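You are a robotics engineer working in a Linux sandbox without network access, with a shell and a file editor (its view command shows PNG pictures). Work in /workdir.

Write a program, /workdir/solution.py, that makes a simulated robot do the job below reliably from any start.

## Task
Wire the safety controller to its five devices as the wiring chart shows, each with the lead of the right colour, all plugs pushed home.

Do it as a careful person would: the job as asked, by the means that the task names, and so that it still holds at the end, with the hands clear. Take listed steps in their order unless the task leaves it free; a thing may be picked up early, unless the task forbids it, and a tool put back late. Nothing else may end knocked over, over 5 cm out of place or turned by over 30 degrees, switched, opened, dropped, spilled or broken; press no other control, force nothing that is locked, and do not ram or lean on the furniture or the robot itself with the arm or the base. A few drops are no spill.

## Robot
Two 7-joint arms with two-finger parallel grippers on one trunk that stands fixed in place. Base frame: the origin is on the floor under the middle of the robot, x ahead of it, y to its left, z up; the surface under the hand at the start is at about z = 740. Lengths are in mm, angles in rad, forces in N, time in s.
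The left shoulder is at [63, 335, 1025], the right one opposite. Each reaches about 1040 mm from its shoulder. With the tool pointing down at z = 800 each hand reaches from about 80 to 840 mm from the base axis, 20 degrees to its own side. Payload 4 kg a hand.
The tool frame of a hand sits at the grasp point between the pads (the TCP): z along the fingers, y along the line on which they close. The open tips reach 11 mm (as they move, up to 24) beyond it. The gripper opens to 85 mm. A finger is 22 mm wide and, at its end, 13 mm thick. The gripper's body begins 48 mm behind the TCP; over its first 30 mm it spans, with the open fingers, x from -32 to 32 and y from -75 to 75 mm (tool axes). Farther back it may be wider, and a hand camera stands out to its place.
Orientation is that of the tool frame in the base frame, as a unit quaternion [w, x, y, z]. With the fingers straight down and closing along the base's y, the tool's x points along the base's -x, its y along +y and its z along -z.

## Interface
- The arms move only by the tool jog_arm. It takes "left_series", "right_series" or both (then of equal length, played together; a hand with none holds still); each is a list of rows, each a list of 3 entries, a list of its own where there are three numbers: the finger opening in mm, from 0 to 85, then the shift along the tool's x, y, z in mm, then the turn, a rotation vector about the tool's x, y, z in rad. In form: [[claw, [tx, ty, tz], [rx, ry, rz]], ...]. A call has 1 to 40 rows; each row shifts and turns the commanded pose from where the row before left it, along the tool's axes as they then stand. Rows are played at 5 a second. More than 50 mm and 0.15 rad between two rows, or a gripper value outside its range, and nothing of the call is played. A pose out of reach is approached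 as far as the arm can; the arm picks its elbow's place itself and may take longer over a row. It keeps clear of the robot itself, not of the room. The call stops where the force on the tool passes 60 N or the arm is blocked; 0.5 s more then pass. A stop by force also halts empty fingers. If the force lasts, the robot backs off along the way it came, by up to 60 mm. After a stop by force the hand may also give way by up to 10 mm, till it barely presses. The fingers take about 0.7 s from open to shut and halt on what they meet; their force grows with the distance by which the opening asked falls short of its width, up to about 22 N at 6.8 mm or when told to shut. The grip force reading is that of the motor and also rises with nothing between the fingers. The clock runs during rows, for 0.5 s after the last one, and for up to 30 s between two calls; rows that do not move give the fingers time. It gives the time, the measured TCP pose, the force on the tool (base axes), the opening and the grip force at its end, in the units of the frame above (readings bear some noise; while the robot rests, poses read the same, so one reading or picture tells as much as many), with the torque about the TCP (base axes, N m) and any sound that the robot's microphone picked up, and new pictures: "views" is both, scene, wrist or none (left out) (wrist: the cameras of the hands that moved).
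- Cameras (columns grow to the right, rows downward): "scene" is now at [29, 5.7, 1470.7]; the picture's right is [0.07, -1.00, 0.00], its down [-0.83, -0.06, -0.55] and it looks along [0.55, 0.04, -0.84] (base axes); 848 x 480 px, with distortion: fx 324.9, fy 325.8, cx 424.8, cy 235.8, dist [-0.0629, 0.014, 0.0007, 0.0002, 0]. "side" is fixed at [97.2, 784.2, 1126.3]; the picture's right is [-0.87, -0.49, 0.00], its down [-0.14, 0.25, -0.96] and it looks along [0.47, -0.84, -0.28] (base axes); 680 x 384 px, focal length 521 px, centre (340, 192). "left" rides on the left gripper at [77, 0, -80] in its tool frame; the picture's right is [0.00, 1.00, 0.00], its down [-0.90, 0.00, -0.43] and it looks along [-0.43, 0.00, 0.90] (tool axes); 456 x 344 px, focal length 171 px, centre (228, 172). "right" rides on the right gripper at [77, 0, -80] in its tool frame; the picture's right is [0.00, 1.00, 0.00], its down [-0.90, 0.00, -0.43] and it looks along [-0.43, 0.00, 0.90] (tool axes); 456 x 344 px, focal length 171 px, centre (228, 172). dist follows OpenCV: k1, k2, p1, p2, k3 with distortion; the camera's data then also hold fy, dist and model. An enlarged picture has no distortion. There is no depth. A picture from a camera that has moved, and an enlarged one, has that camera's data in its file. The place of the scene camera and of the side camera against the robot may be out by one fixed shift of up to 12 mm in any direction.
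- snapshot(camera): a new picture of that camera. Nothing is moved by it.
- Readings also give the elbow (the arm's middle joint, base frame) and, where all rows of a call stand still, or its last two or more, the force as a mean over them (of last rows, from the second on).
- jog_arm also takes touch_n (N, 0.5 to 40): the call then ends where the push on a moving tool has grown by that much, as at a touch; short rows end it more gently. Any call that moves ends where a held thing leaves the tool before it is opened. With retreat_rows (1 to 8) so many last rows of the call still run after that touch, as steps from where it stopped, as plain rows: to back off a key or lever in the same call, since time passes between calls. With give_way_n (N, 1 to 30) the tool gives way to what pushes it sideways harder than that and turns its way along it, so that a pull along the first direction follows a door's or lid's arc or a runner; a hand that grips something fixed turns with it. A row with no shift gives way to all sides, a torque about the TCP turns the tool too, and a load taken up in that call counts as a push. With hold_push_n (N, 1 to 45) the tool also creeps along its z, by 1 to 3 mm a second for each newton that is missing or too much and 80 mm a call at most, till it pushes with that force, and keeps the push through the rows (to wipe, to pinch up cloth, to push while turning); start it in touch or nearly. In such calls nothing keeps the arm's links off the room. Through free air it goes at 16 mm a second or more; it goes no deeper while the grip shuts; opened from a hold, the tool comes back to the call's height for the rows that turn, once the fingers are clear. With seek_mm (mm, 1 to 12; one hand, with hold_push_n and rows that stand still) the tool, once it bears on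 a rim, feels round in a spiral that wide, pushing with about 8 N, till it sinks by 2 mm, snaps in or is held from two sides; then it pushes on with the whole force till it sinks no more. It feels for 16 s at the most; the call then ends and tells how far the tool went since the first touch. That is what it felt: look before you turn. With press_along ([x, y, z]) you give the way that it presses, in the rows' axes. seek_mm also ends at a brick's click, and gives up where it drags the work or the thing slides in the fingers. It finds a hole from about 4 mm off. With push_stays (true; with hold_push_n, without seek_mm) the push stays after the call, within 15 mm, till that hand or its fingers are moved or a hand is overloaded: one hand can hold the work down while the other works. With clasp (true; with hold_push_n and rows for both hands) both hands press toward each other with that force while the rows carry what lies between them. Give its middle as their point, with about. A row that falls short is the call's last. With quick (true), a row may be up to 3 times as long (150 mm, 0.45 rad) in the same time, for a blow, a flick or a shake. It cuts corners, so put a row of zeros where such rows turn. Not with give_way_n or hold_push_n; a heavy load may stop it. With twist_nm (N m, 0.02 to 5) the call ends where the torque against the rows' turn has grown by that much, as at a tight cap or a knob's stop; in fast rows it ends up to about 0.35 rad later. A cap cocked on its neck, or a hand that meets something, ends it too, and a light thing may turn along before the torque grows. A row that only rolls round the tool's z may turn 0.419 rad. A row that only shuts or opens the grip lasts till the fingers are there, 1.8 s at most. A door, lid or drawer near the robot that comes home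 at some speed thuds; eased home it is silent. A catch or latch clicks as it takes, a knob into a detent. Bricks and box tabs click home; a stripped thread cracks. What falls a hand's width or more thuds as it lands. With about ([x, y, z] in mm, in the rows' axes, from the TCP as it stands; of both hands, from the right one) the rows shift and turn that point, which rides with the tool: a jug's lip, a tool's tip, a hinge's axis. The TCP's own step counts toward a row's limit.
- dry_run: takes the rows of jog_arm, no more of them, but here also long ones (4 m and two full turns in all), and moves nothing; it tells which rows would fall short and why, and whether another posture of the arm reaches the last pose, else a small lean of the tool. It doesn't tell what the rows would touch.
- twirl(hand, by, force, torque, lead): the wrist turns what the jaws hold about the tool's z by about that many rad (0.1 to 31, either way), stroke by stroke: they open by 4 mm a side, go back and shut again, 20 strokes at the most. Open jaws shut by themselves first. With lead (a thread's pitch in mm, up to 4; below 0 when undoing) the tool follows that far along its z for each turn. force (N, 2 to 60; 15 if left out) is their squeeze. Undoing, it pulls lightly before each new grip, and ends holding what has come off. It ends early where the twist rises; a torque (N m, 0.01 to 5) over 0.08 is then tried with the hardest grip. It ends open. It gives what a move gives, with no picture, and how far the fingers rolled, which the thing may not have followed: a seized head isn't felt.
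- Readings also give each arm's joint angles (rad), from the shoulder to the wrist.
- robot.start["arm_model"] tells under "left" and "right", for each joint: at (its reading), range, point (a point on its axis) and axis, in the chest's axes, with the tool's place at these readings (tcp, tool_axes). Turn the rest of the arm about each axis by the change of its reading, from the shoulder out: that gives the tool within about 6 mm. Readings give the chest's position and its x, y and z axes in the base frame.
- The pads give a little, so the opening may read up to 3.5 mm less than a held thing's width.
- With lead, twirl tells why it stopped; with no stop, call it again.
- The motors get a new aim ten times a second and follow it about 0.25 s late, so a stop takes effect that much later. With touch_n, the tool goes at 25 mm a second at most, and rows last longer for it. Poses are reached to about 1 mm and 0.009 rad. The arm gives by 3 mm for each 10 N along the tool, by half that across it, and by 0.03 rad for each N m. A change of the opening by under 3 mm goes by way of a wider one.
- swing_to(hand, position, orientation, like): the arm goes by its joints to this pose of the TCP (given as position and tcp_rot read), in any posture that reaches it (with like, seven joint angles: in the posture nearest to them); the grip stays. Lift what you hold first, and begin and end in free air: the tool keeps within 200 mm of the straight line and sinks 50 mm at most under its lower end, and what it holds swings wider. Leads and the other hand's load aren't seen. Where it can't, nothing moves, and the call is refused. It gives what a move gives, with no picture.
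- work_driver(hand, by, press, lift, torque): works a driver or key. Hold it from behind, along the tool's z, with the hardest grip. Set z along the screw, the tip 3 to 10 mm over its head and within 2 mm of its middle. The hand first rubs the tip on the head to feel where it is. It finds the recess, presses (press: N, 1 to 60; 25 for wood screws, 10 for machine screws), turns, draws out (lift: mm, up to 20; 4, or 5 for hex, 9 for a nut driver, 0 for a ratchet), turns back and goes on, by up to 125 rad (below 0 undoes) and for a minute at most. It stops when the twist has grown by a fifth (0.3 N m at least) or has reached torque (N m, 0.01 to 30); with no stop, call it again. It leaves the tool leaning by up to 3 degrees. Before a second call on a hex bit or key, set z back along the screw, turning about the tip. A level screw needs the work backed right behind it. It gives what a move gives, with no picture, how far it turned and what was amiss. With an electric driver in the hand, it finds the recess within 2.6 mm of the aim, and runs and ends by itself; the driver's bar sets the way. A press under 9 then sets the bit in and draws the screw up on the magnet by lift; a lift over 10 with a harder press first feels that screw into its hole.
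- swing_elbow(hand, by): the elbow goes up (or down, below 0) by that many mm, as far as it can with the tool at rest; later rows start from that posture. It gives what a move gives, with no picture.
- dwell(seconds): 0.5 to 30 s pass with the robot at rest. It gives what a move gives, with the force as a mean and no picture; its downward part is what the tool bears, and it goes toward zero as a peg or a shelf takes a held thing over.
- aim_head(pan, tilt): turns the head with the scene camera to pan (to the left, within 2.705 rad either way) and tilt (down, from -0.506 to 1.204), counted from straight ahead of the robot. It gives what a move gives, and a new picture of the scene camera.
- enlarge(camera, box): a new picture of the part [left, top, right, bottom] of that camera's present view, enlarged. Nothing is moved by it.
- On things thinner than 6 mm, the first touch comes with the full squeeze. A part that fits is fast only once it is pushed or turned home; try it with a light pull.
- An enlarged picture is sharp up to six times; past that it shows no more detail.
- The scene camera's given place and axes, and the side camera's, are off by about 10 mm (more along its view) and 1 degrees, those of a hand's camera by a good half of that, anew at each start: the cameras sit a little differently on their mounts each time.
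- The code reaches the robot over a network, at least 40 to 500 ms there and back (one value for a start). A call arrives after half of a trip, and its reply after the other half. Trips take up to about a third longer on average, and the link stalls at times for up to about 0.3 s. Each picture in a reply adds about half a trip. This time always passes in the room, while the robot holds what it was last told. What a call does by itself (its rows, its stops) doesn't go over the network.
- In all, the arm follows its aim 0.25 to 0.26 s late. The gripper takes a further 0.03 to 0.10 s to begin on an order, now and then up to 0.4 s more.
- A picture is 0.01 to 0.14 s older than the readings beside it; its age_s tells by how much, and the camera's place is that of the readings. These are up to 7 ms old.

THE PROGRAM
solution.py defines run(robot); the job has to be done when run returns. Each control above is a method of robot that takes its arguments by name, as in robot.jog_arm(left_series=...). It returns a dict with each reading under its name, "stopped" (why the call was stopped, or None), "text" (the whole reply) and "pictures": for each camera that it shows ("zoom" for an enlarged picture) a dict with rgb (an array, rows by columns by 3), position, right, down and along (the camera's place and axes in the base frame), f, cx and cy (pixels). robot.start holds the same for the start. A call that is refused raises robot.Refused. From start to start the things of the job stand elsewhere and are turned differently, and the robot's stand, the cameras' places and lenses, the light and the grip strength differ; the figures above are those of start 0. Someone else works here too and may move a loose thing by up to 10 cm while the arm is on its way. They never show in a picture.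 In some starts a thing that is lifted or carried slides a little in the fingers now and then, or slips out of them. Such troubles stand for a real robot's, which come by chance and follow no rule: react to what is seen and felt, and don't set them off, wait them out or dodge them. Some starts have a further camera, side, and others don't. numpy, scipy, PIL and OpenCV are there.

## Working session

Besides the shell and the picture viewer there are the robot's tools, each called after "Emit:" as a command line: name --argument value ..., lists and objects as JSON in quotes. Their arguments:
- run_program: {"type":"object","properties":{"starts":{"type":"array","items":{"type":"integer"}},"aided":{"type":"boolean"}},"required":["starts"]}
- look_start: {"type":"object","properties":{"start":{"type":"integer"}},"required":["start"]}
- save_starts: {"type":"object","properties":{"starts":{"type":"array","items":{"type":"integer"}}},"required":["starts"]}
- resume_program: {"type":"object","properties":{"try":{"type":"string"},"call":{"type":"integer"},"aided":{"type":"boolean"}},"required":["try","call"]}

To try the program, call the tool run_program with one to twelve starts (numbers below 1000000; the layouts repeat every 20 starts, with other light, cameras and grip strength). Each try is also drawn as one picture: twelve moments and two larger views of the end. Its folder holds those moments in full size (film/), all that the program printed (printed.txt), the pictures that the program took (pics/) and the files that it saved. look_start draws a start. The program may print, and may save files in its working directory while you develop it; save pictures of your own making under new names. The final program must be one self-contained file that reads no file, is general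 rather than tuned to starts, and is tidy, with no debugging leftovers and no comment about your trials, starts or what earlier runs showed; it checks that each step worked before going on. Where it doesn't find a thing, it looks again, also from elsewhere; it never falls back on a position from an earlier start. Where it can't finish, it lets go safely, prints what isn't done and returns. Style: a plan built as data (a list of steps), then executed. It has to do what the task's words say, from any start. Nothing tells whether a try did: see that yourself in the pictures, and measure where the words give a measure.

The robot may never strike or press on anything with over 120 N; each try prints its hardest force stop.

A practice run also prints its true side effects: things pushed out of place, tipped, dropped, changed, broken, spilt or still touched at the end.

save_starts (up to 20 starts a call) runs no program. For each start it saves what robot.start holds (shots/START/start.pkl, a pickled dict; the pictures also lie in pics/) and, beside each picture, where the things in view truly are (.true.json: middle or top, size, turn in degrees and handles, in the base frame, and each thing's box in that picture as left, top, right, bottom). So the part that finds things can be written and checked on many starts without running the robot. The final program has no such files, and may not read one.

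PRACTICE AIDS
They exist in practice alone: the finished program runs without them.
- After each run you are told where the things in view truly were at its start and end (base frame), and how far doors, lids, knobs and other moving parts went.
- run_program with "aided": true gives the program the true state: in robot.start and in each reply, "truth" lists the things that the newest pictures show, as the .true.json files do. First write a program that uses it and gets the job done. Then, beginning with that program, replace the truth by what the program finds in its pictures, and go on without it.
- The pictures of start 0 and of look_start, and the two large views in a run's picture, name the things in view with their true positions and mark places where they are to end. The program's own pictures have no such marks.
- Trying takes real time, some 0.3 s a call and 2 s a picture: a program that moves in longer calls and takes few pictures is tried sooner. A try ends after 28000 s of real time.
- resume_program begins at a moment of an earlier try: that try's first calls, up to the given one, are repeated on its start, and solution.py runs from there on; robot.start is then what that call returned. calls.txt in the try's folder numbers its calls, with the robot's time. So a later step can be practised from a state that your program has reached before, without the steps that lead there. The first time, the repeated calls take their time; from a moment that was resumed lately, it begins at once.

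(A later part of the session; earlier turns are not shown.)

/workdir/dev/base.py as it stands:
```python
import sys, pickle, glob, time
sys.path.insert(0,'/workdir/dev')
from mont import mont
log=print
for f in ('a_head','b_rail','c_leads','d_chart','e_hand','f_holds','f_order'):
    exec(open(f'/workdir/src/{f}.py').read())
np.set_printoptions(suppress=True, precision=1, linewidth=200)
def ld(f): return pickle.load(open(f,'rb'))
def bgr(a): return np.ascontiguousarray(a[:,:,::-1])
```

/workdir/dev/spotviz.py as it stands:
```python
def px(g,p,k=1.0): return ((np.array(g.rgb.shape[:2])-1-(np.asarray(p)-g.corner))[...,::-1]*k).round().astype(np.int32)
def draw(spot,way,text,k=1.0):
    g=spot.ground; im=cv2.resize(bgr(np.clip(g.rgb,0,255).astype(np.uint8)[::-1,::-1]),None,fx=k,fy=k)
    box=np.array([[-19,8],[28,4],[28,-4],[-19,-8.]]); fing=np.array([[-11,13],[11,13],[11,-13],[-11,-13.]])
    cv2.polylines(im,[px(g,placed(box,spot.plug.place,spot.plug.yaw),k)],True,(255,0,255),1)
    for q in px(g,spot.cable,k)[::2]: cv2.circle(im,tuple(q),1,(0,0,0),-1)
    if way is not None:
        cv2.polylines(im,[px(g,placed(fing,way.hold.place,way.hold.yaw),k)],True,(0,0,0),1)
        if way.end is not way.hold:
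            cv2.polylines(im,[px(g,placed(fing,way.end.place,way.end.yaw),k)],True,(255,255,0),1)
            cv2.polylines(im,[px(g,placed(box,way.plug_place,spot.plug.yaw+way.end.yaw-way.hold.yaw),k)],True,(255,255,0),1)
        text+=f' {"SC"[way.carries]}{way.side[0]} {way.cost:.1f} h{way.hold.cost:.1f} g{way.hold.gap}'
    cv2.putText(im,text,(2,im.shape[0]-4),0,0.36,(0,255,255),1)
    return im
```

View /workdir/v/b.png

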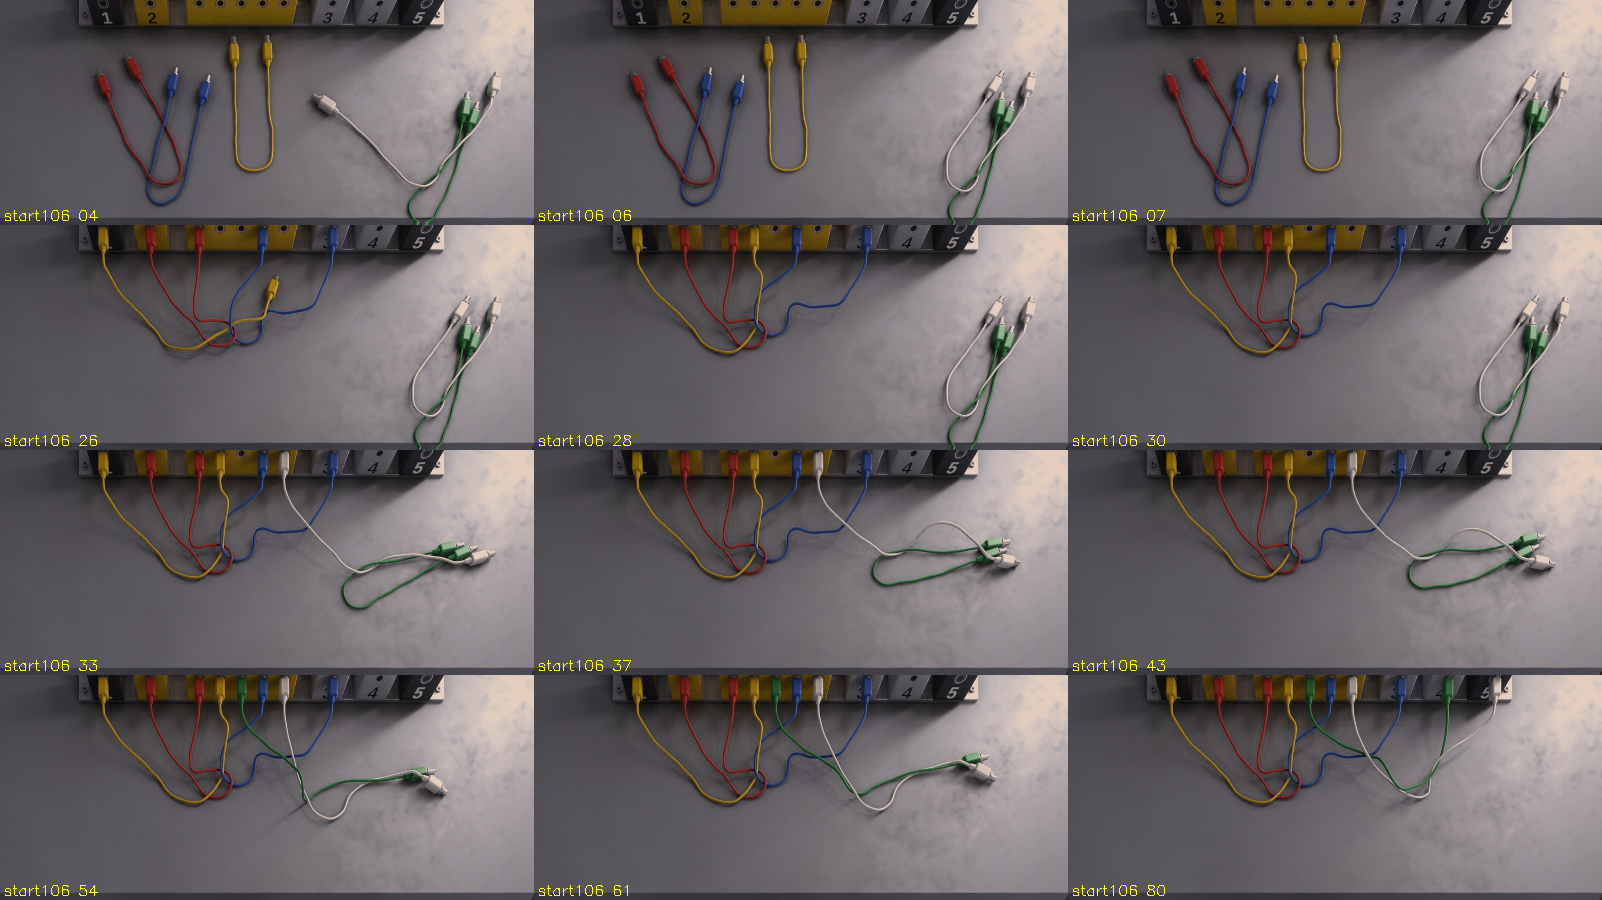

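```bash
cd /workdir && grep -E "^rail|FAILED measure" runs/027_start106/log.txt; grep -h "^rail" runs/02[0-7]_*/log.txt | sed 's/.*\] \([0-9.]*\) \[/\1 [/' | awk '{printf "%.2f ",$1}'; echo; grep -E "kept near|  wider|  down|^== (white|green)" runs/027_start106/log.txt | sed -n '/== white 6/,$p' | sed 's/  kept //' | cut -c1-62 | tr '\n' ' ' | sed 's/near/\nnear/g' | tr -s ' ' | head -30; python dev/nv.py 027_start106:29-48,55-66
```

```text
rail [692.1 -70.4 788.8   0.1] 0.17375699322888294 ['0123456789', '123456789', '345678', '2345679', '123456789', '234579']
  FAILED measure the sockets the views of the sockets don't agree
rail [692.6 -70.1 788.8  -0. ] 0.40358948535495587 ['0123456789', '123456789', '345678', '2345679', '123456789', '234579', '012345678', '123456', '123456', '01234567', '012356', '0123456789', '123478', '23456789', '123456789', '2345689']
0.22 0.33 0.33 0.41 0.24 0.31 0.27 0.22 0.31 0.33 0.23 0.33 0.28 0.35 0.21 0.31 0.32 0.20 0.37 0.38 0.26 0.28 0.29 0.29 0.31 0.27 0.31 0.32 0.34 0.25 0.30 0.17 0.40 0.36 0.20 0.32 0.27 0.27 0.38 
== white 6 [-108. -398.] -0.57 Carry r 0.0 plug 6.5 h120 wider [ 0.4 -0.4 6.7] down [1.2 0.3 4.9] 
near031 == white 6 [-106. -397.] -0.56 Shift r 4.3 cable52 0.5 (array down [0.9 0.5 0.8] 
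near032 == white 6 [-117. -367.] -0.44 Carry r 0.1 plug 1.5 h120 down [1.1 0.3 0.7] 
near034 == white 9 [-148. -431.] -1.33 Carry r 0.0 plug 6.5 h160 wider [ 0.5 -0.2 9.1] down [ 0.2 -0.3 4.7] 
near036 == white 9 [-154. -429.] -1.36 Carry r 6.3 plug 6.5 h160 wider [ 0.2 -0.6 9. ] down [0.6 2. 3. ] 
near038 == white 9 [-157. -415.] -1.54 Carry r 18.4 plug 6.5 h160 wider [ 0.1 0. 10.3] down [ 0.1 -0.2 9.1] 
near040 == white 9 [-159. -427.] -1.57 Carry r 15.1 plug 6.5 h160 wider [ 0.2 -1. 4.1] down [-0.3 -0.1 3.1] 
near042 == white 9 [-157. -411.] -1.67 Carry r 27.5 plug 6.5 h160 wider [ 0.6 0.2 10.2] down [-0.8 -1.1 9. ] 
near044 == white 9 [-158. -417.] -1.63 Carry r 24.9 plug 6.5 h160 wider [ 0.6 -0.6 6. ] down [ 0.2 -0.5 4.9] 
near046 == white 9 [-158. -416.] -1.62 Shift r 33.0 cable69 0.5 (arra wider [ 0.8 -0.1 4.4] down [-0.3 0.3 6.6] 
near047 == white 9 [-192. -396.] -1.72 Carry r 14.6 plug 6.5 h160 wider [-0.3 -0.2 10.3] down [-0.6 -0.1 9.2] 
near049 
near050 == white 9 [-185. -398.] -1.82 Carry r 6.8 plug 6.5 h160 wider [-0.1 -0.9 10. ] down [0.3 0.7 8.3] 
near052 == green 4 [-166. -371.] -1.10 Shift r 4.4 cable43 0.5 (array down [-0.4 0.4 0.9] 
near053 == green 4 [-225. -340.] -1.36 Carry r 0.0 plug 1.5 h120 down [ 0.4 -0.8 -0.1] 
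near055 == green 8 [-132. -322.] -1.38 Shift r 14.1 cable132 0.5 (arr wider [ 0. -0. 2.7] down [ 0.4 -0.3 3. ] 
near056 == green 8 [-119. -322.] -1.48 Shift r 20.7 cable122 0.5 (arr wider [-0.7 0.5 2.8] down [-0.1 0.1 3.1] 
near057 == green 8 [-107. -349.] -1.50 Shift r 29.6 cable142 0.5 (arr down [0.4 0.3 1.2] 
near058 == green 8 [-102. -366.] -1.53 Carry r 32.1 plug 6.5 h90 wider [ 0.8 0.6 10.5] down [-0.3 0.3 6.1] 
near060 == green 8 [-104. -359.] -1.35 Shift r 35.3 cable52 0.5 (arra wider [ 1. -0.5 4.6] down [-1.3 0.9 0.2] 
near062 == green 8 [-107. -357.] -1.32 Shift r 25.6 cable92 0.5 (arra down [-0.2 -0.3 1. ] 
near063 == green 8 [-190. -297.] -1.43 Carry r 31.0 plug 6.5 h90 (arra wider [0.5 0.8 6.2] down [-0.3 -1.1 5.7] 
near065 == green 8 [-189. -301.] -1.38 Carry r 37.2 plug 6.5 h90 (arra down [ 1. -0.2 1.9] 
near072 == white 9 [ -68. -305.] -1.72 Shift r 15.4 cable142 0.5 (arr down [0.2 0.5 0.8] 
near073 == white 9 [ -72. -286.] -1.44 Shift r 16.8 cable146 0.5 (arr down [-0.3 -0.6 0.9] 
near074 == white 9 [ -80. -269.] -1.20 Shift l 24.4 cable164 0.5 (arr down [-0.9 -0. 0.9] 
near075 == white 9 [-131. -236.] -1.54 Carry r 0.0 plug 1.5 h90 down [-0.2 -0.5 -0.5] [0.2 0.2 0.2 0.2 0.1 0.1 0.2 0.1 0.1 0.2 0.2 0.1 0.2 0.2 0.2 0.2 0.2 0.1 0.2]
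```

View /workdir/v/a.png

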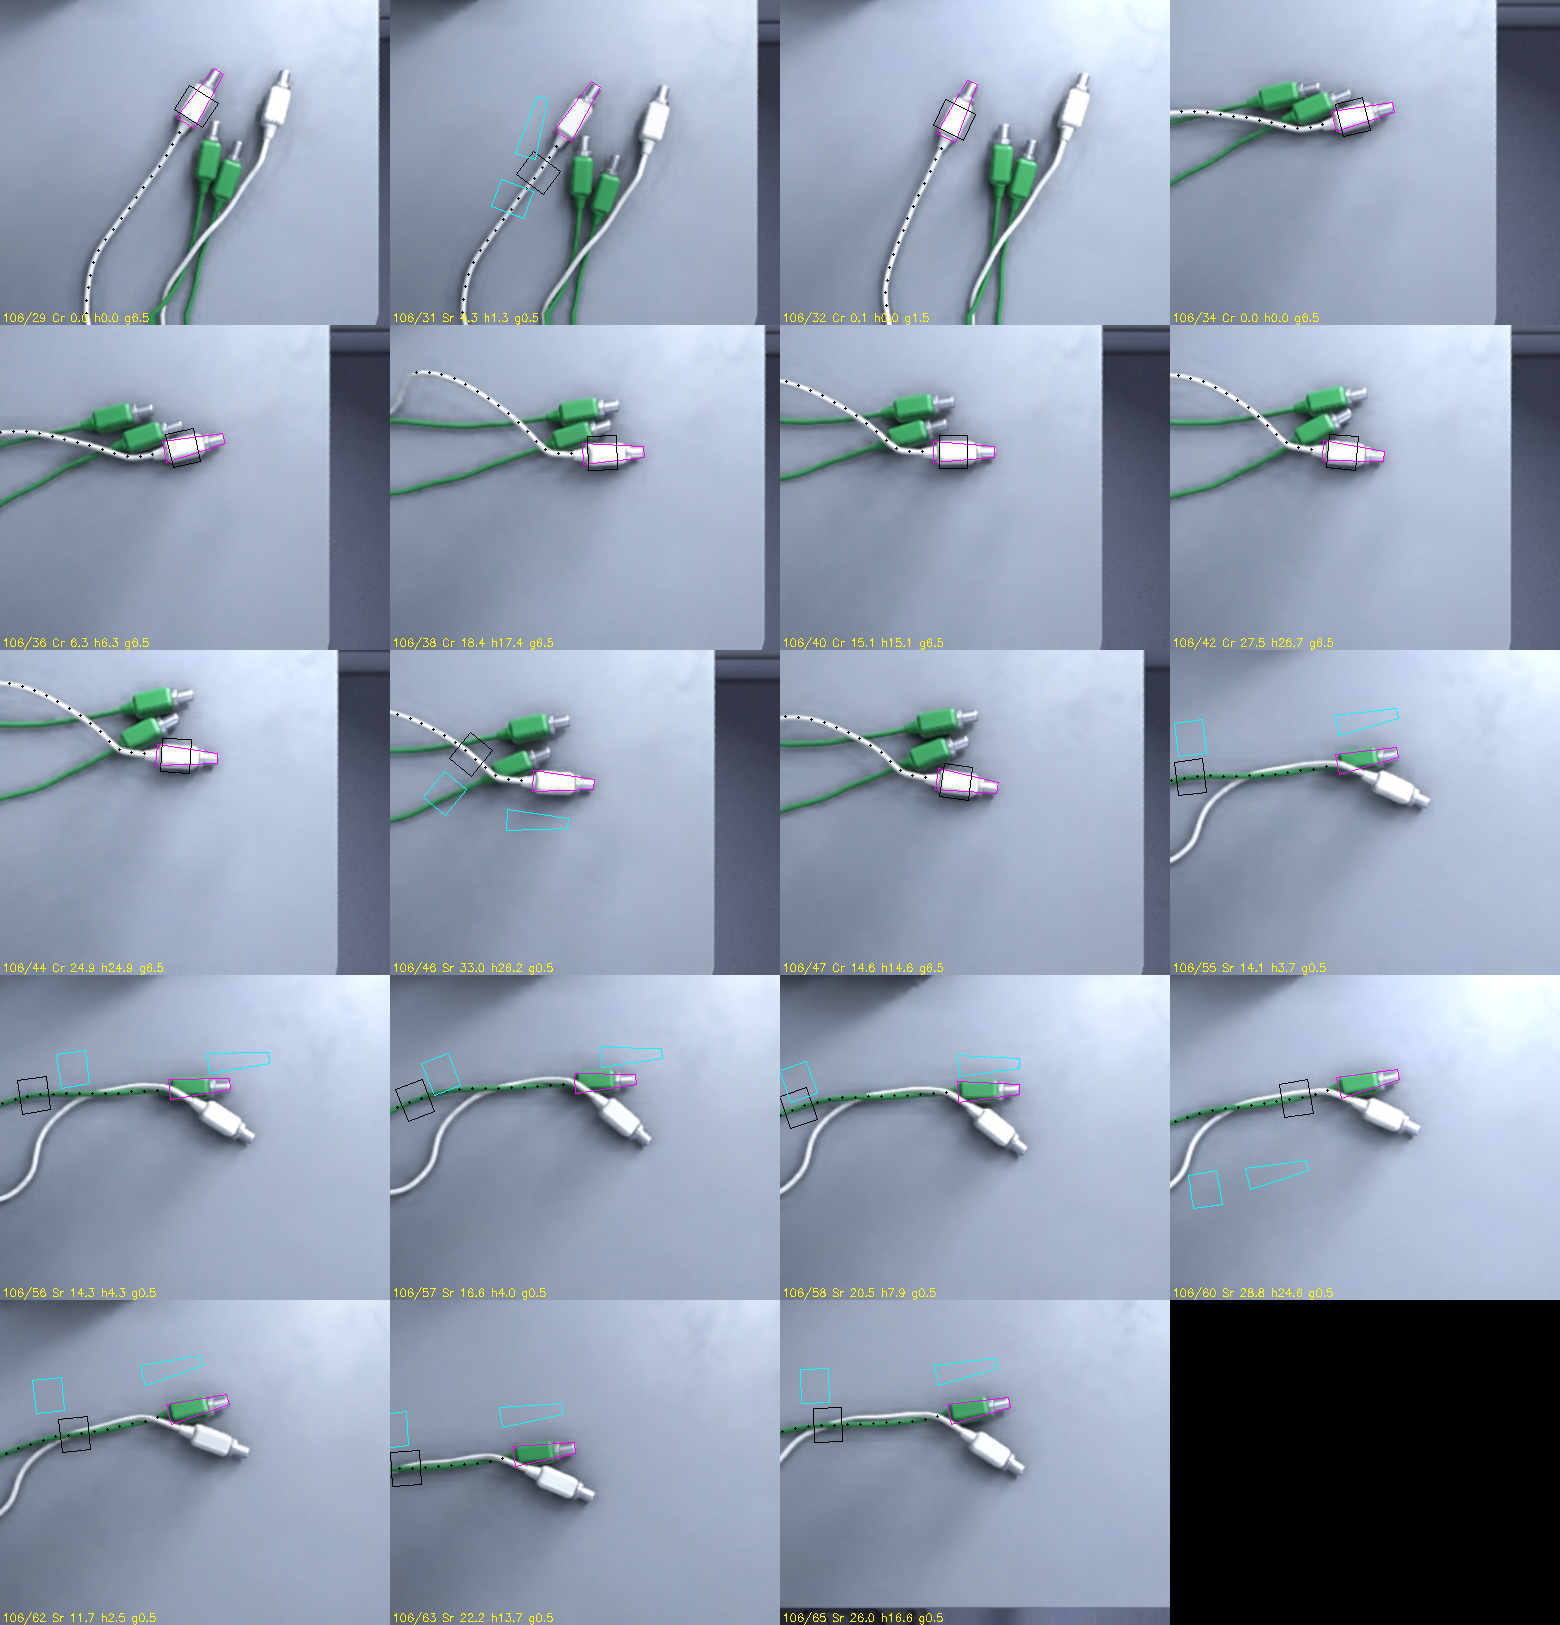

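```bash
cd /workdir && ls && wc -l src/*.py && cat build.sh && cat src/a_head.py
```

```text
__pycache__
build.sh
dev
pics
runs
shots
solution.py
src
src_015
src_020
src_021
src_022
src_024
src_027
start0
v
  124 src/a_head.py
  140 src/b_rail.py
  214 src/c_leads.py
   72 src/d_chart.py
  152 src/e_hand.py
  158 src/f_holds.py
  146 src/f_order.py
  438 src/g_job.py
 1444 total
#!/bin/bash
# dev build: ./build.sh ; final build: ./build.sh final
cd /workdir
if [ "$1" = final ]; then cat src/*.py | grep -v '# DEV$' > solution.py
else cat src/a_head.py dev/devlog.py src/[b-z]_*.py > solution.py; fi
python -m py_compile solution.py
"""Wire the safety controller to its five devices as the wiring chart shows.

Lengths are in mm, angles in rad, forces in N. The rail frame has its origin in
the mouth of the middle port, x into the sockets, y to the left and z up.
"""
from collections import namedtuple
from contextlib import suppress
from itertools import combinations, permutations, product

import cv2
import numpy as np
from scipy.ndimage import map_coordinates, median_filter
from scipy.optimize import least_squares, linear_sum_assignment
from scipy.spatial.distance import cdist
from scipy.spatial.transform import Rotation

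# The rail: where its ten sockets sit along it, from the left.
SOCKET_Y = np.array([235.0, 155, 72, 36, 0, -36, -72, -155, -235, -315])
PORTS = (2, 3, 4, 5, 6)
DEVICES = (0, 1, 7, 8, 9)
DARK_FACES = (0, 9)
TABLE_Z = 740.0
SOCKET_HEIGHT = 50.0

# A plug, along its axis from its middle.
PLUG_HALF = 8.0
NOSE_TIP = 28.0
GRIP_AT = -4.0
SEATED_AT = -15.5

UP = np.array([0.0, 0.0, 1.0])
FINGERS_DOWN = np.diag([-1.0, 1.0, -1.0])
SIDES = {"left": 1, "right": -1}


class Trouble(Exception):
    """A step did not work out."""


class NotFound(Trouble):
    """A thing was looked for everywhere."""


def turn(vector):
    return Rotation.from_rotvec(vector).as_matrix()


def turn_between(a, b):
    return Rotation.from_matrix(a.T @ b).as_rotvec()


def heading(yaw):
    return np.array([np.cos(yaw), np.sin(yaw), 0.0])


def wrapped(angle):
    return (angle + np.pi) % (2 * np.pi) - np.pi


def tool_axes(yaw, pitch):
    """The tool pointing down and tipped forward by pitch, facing along yaw."""
    return turn([0, 0, yaw]) @ turn([0, -pitch, 0]) @ FINGERS_DOWN


class Rail:
    """The pose of the rail that carries the controller and the devices."""

    def __init__(self, pose):
        self.pose = np.array(pose, float)
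        self.origin, self.yaw = self.pose[:3], self.pose[3]
        self.axes = turn([0, 0, self.yaw])
        self.table = self.origin[2] - SOCKET_HEIGHT

    def point(self, x, y, z):
        return self.origin + np.stack(np.broadcast_arrays(x, y, z), -1) @ self.axes.T

    def local(self, points):
        return (points - self.origin) @ self.axes

    def socket(self, k):
        return self.point(0.0, SOCKET_Y[k], 0.0)

    def corners(self, xs, ys, zs):
        return self.point(*np.array(list(product(xs, ys, zs)), float).T)


class View:
    """A picture, and its camera as shifted and turned on its mount by `error`."""

    def __init__(self, picture, error=np.zeros(6)):
        axes = np.column_stack([picture[k] for k in ("right", "down", "along")])
        self.picture, self.rgb = picture, picture["rgb"]
        self.position = np.asarray(picture["position"]) + axes @ error[:3]
        self.axes = axes @ turn(error[3:])
        self.f = np.array([picture["f"], picture.get("fy", picture["f"])])
        self.centre = np.array([picture["cx"], picture["cy"]])
        self.k1, self.k2 = picture.get("dist", (0.0, 0.0))[:2]
        self.size = np.array(self.rgb.shape[1::-1])

    def _bulge(self, xy):
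        r2 = np.minimum((xy ** 2).sum(-1, keepdims=True), 4.0)
        return 1 + self.k1 * r2 + self.k2 * r2 ** 2

    def project(self, points):
        d = (points - self.position) @ self.axes
        xy = d[..., :2] / np.maximum(d[..., 2:], 1.0)
        return xy * self._bulge(xy) * self.f + self.centre

    def hit(self, pixel, z):
        """Where the ray through a pixel meets the level z."""
        xy = seen = (np.asarray(pixel) - self.centre) / self.f
        for _ in range(5):
            xy = seen / self._bulge(xy)
        ray = self.axes @ np.append(xy, 1.0)
        return self.position + ray * (z - self.position[2]) / ray[2]

    def shows(self, points, margin=0):
        uv = self.project(points)
        return ((uv > margin) & (uv < self.size - margin)).all(-1)

    def sample(self, grid):
        """The colours at a two-dimensional grid of points."""
        uv = (self.project(grid) - 0.5).astype(np.float32)
        return cv2.remap(self.rgb, uv[..., 0], uv[..., 1], cv2.INTER_LINEAR, borderMode=cv2.BORDER_REPLICATE)
```

```bash
cd /workdir && cat src/b_rail.py
```

```text
# ---------------------------------------------------------------- the rail and the cameras

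FACE_SCALE = 3
CAMERAS = ("scene", "left", "right")
MOUNT_SPREAD = np.array([[10, 10, 15, 0.02, 0.02, 0.02]] + [[6, 6, 12, 0.01, 0.01, 0.01]] * 2)


def round_pattern(radius, bright):
    steps = np.arange(-radius * FACE_SCALE, radius * FACE_SCALE + 1) / FACE_SCALE
    pattern = bright(np.hypot(*np.meshgrid(steps, steps))).astype(np.float32)
    return cv2.GaussianBlur(pattern, (0, 0), 0.6 * FACE_SCALE, borderType=cv2.BORDER_REPLICATE)


HOLE = round_pattern(7, lambda r: r > 4.7)
RING = round_pattern(12, lambda r: (r > 7.2) & (r < 9.7))


def face_picture(view, rail, y, z, half_width, half_height, scale=FACE_SCALE):
    """A grey picture of the devices' front around (y, z), as seen square on."""
    ys = y - np.arange(-half_width * scale, half_width * scale + 1) / scale
    zs = z - np.arange(-half_height * scale, half_height * scale + 1) / scale
    return view.sample(rail.point(0.0, *np.meshgrid(ys, zs)))[..., :2].mean(-1).astype(np.float32)


def pattern_match(view, rail, pattern, y, z, half_width, half_height):
    radius = len(pattern) // 2 // FACE_SCALE
    picture = face_picture(view, rail, y, z, half_width + radius, half_height + radius)
    return cv2.matchTemplate(picture, pattern, cv2.TM_CCOEFF_NORMED)


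def summit(score):
    """The best score, and its (y, z) from the middle of the map."""
    i, j = np.add(np.unravel_index(score[1:-1, 1:-1].argmax(), np.subtract(score.shape, 2)), 1)
    fine = [np.clip((a - c) / min(2 * (a - 2 * b + c), -1e-6), -0.5, 0.5)
            for a, b, c in (score[i, j - 1:j + 2], score[i - 1:i + 2, j])]
    return score[i, j], ((np.array(score.shape[::-1]) - 1) / 2 - [j, i] - fine) / FACE_SCALE


def controller_guess(view):
    """A rough rail pose from the largest yellow patch, or None."""
    hue, saturation, value = cv2.split(cv2.cvtColor(view.rgb, cv2.COLOR_RGB2HSV))
    mask = ((hue > 14) & (hue < 38) & (saturation > 110) & (value > 35)).astype(np.uint8)
    mask = cv2.morphologyEx(mask, cv2.MORPH_CLOSE, np.ones((3, 3)))
    mask = cv2.morphologyEx(mask, cv2.MORPH_OPEN, np.ones((7, 7)))
    count, labels, stats, middles = cv2.connectedComponentsWithStats(mask)
    if count < 2:
        return None
    best = 1 + stats[1:, cv2.CC_STAT_AREA].argmax()
    level = TABLE_Z + 75
    outline = np.array([view.hit(p, level)[:2] for p in cv2.convexHull(cv2.findNonZero(
        (labels == best).astype(np.uint8)))[:, 0]], np.float32)
    box = cv2.boxPoints(cv2.minAreaRect(outline))
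    side = max(box[1] - box[0], box[2] - box[1], key=np.linalg.norm)
    if not 150 < np.linalg.norm(side) < 270:
        return None
    yaw = np.arctan(-side[0] / side[1])
    middle = view.hit(middles[best], level) - 22 * heading(yaw)
    return Rail([middle[0], middle[1], TABLE_Z + SOCKET_HEIGHT, yaw])


def socket_row_shift(view, rail, reach=60):
    """How far (x, y, z) the whole row of sockets is seen from where it was expected."""
    best = []
    width = 2 * reach * FACE_SCALE + 1
    starts = ((SOCKET_Y[1] - SOCKET_Y[1:-1]) * FACE_SCALE).astype(int)
    middle, half = (SOCKET_Y[1] + SOCKET_Y[-2]) / 2, (SOCKET_Y[1] - SOCKET_Y[-2]) / 2
    for depth in range(-30, 31, 6):
        moved = Rail([*rail.point(depth, 0.0, 0.0), rail.yaw])
        score = np.clip(pattern_match(view, moved, HOLE, middle, 0, half + reach, reach), 0, 1) ** 3
        score = cv2.GaussianBlur(cv2.dilate(score, np.ones((11, 11))), (0, 0), 3)
        total, shift = summit(sum(score[:, s:s + width] for s in starts))
        best.append((total, depth, *shift))
    return np.array(max(best)[1:])


def sockets_seen(view, rail, reach):
    """{socket: pixel} for the empty sockets found within reach of their expected place."""
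    found = {}
    for k, y in enumerate(SOCKET_Y):
        if view.shows(rail.socket(k), 12):
            pattern, least = (RING, 0.72) if k in DARK_FACES else (HOLE, 0.82)
            score, offset = summit(pattern_match(view, rail, pattern, y, 0.0, reach, reach))
            if score > least:
                found[k] = view.project(rail.point(0.0, y + offset[0], offset[1]))
    return found


class Survey:
    """Fits the rail's pose and the cameras' mounting errors to the sockets seen in many pictures."""

    def __init__(self, rail):
        self.rail = rail
        self.errors = np.zeros((len(CAMERAS), 6))
        self.shots = []
        self.misfit = 0.0

    def view(self, camera, picture):
        return View(picture, self.errors[CAMERAS.index(camera)])

    def sightings(self, camera):
        return [len(found) for name, _, found in self.shots if name == camera]

    def add(self, camera, picture):
        view, rail = self.view(camera, picture), self.rail
        if not self.sightings(camera):
            rail = Rail([*rail.point(*socket_row_shift(view, rail)), rail.yaw])
        found = sockets_seen(view, rail, 9)
        if len(found) >= (2 if self.sightings(camera) else 7):
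            self.shots.append((camera, picture, found))
            self._fit()

    def polish(self):
        self.shots = [(camera, picture, sockets_seen(self.view(camera, picture), self.rail, 3))
                      for camera, picture, _ in self.shots]
        self.shots = [shot for shot in self.shots if shot[2]]
        self._fit()

    def _misses(self, x):
        rail, errors = Rail(x[:4]), x[4:].reshape(-1, 6)
        misses = []
        for camera, picture, found in self.shots:
            view = View(picture, errors[CAMERAS.index(camera)])
            points = rail.point(0.0, SOCKET_Y[list(found)], 0.0)
            mm = np.linalg.norm(points - view.position, axis=1, keepdims=True) / view.f
            misses.append(((view.project(points) - list(found.values())) * mm).ravel()
                          / (0.6 if camera == "scene" else 0.3))
        return np.concatenate(misses)

    def _fit(self):
        def cost(x):
            height = (x[2] - TABLE_Z - SOCKET_HEIGHT) / 1.0
            return np.concatenate([self._misses(x), x[4:] / MOUNT_SPREAD.ravel(), [height]])

        scale = np.concatenate([[1, 1, 1, 0.005], MOUNT_SPREAD.ravel() / 5])
        x = least_squares(cost, np.concatenate([self.rail.pose, self.errors.ravel()]), loss="soft_l1",
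                          x_scale=scale, ftol=1e-5, max_nfev=40).x
        self.rail, self.errors = Rail(x[:4]), x[4:].reshape(-1, 6)
        self.misfit = np.median(np.abs(self._misses(x)))
```

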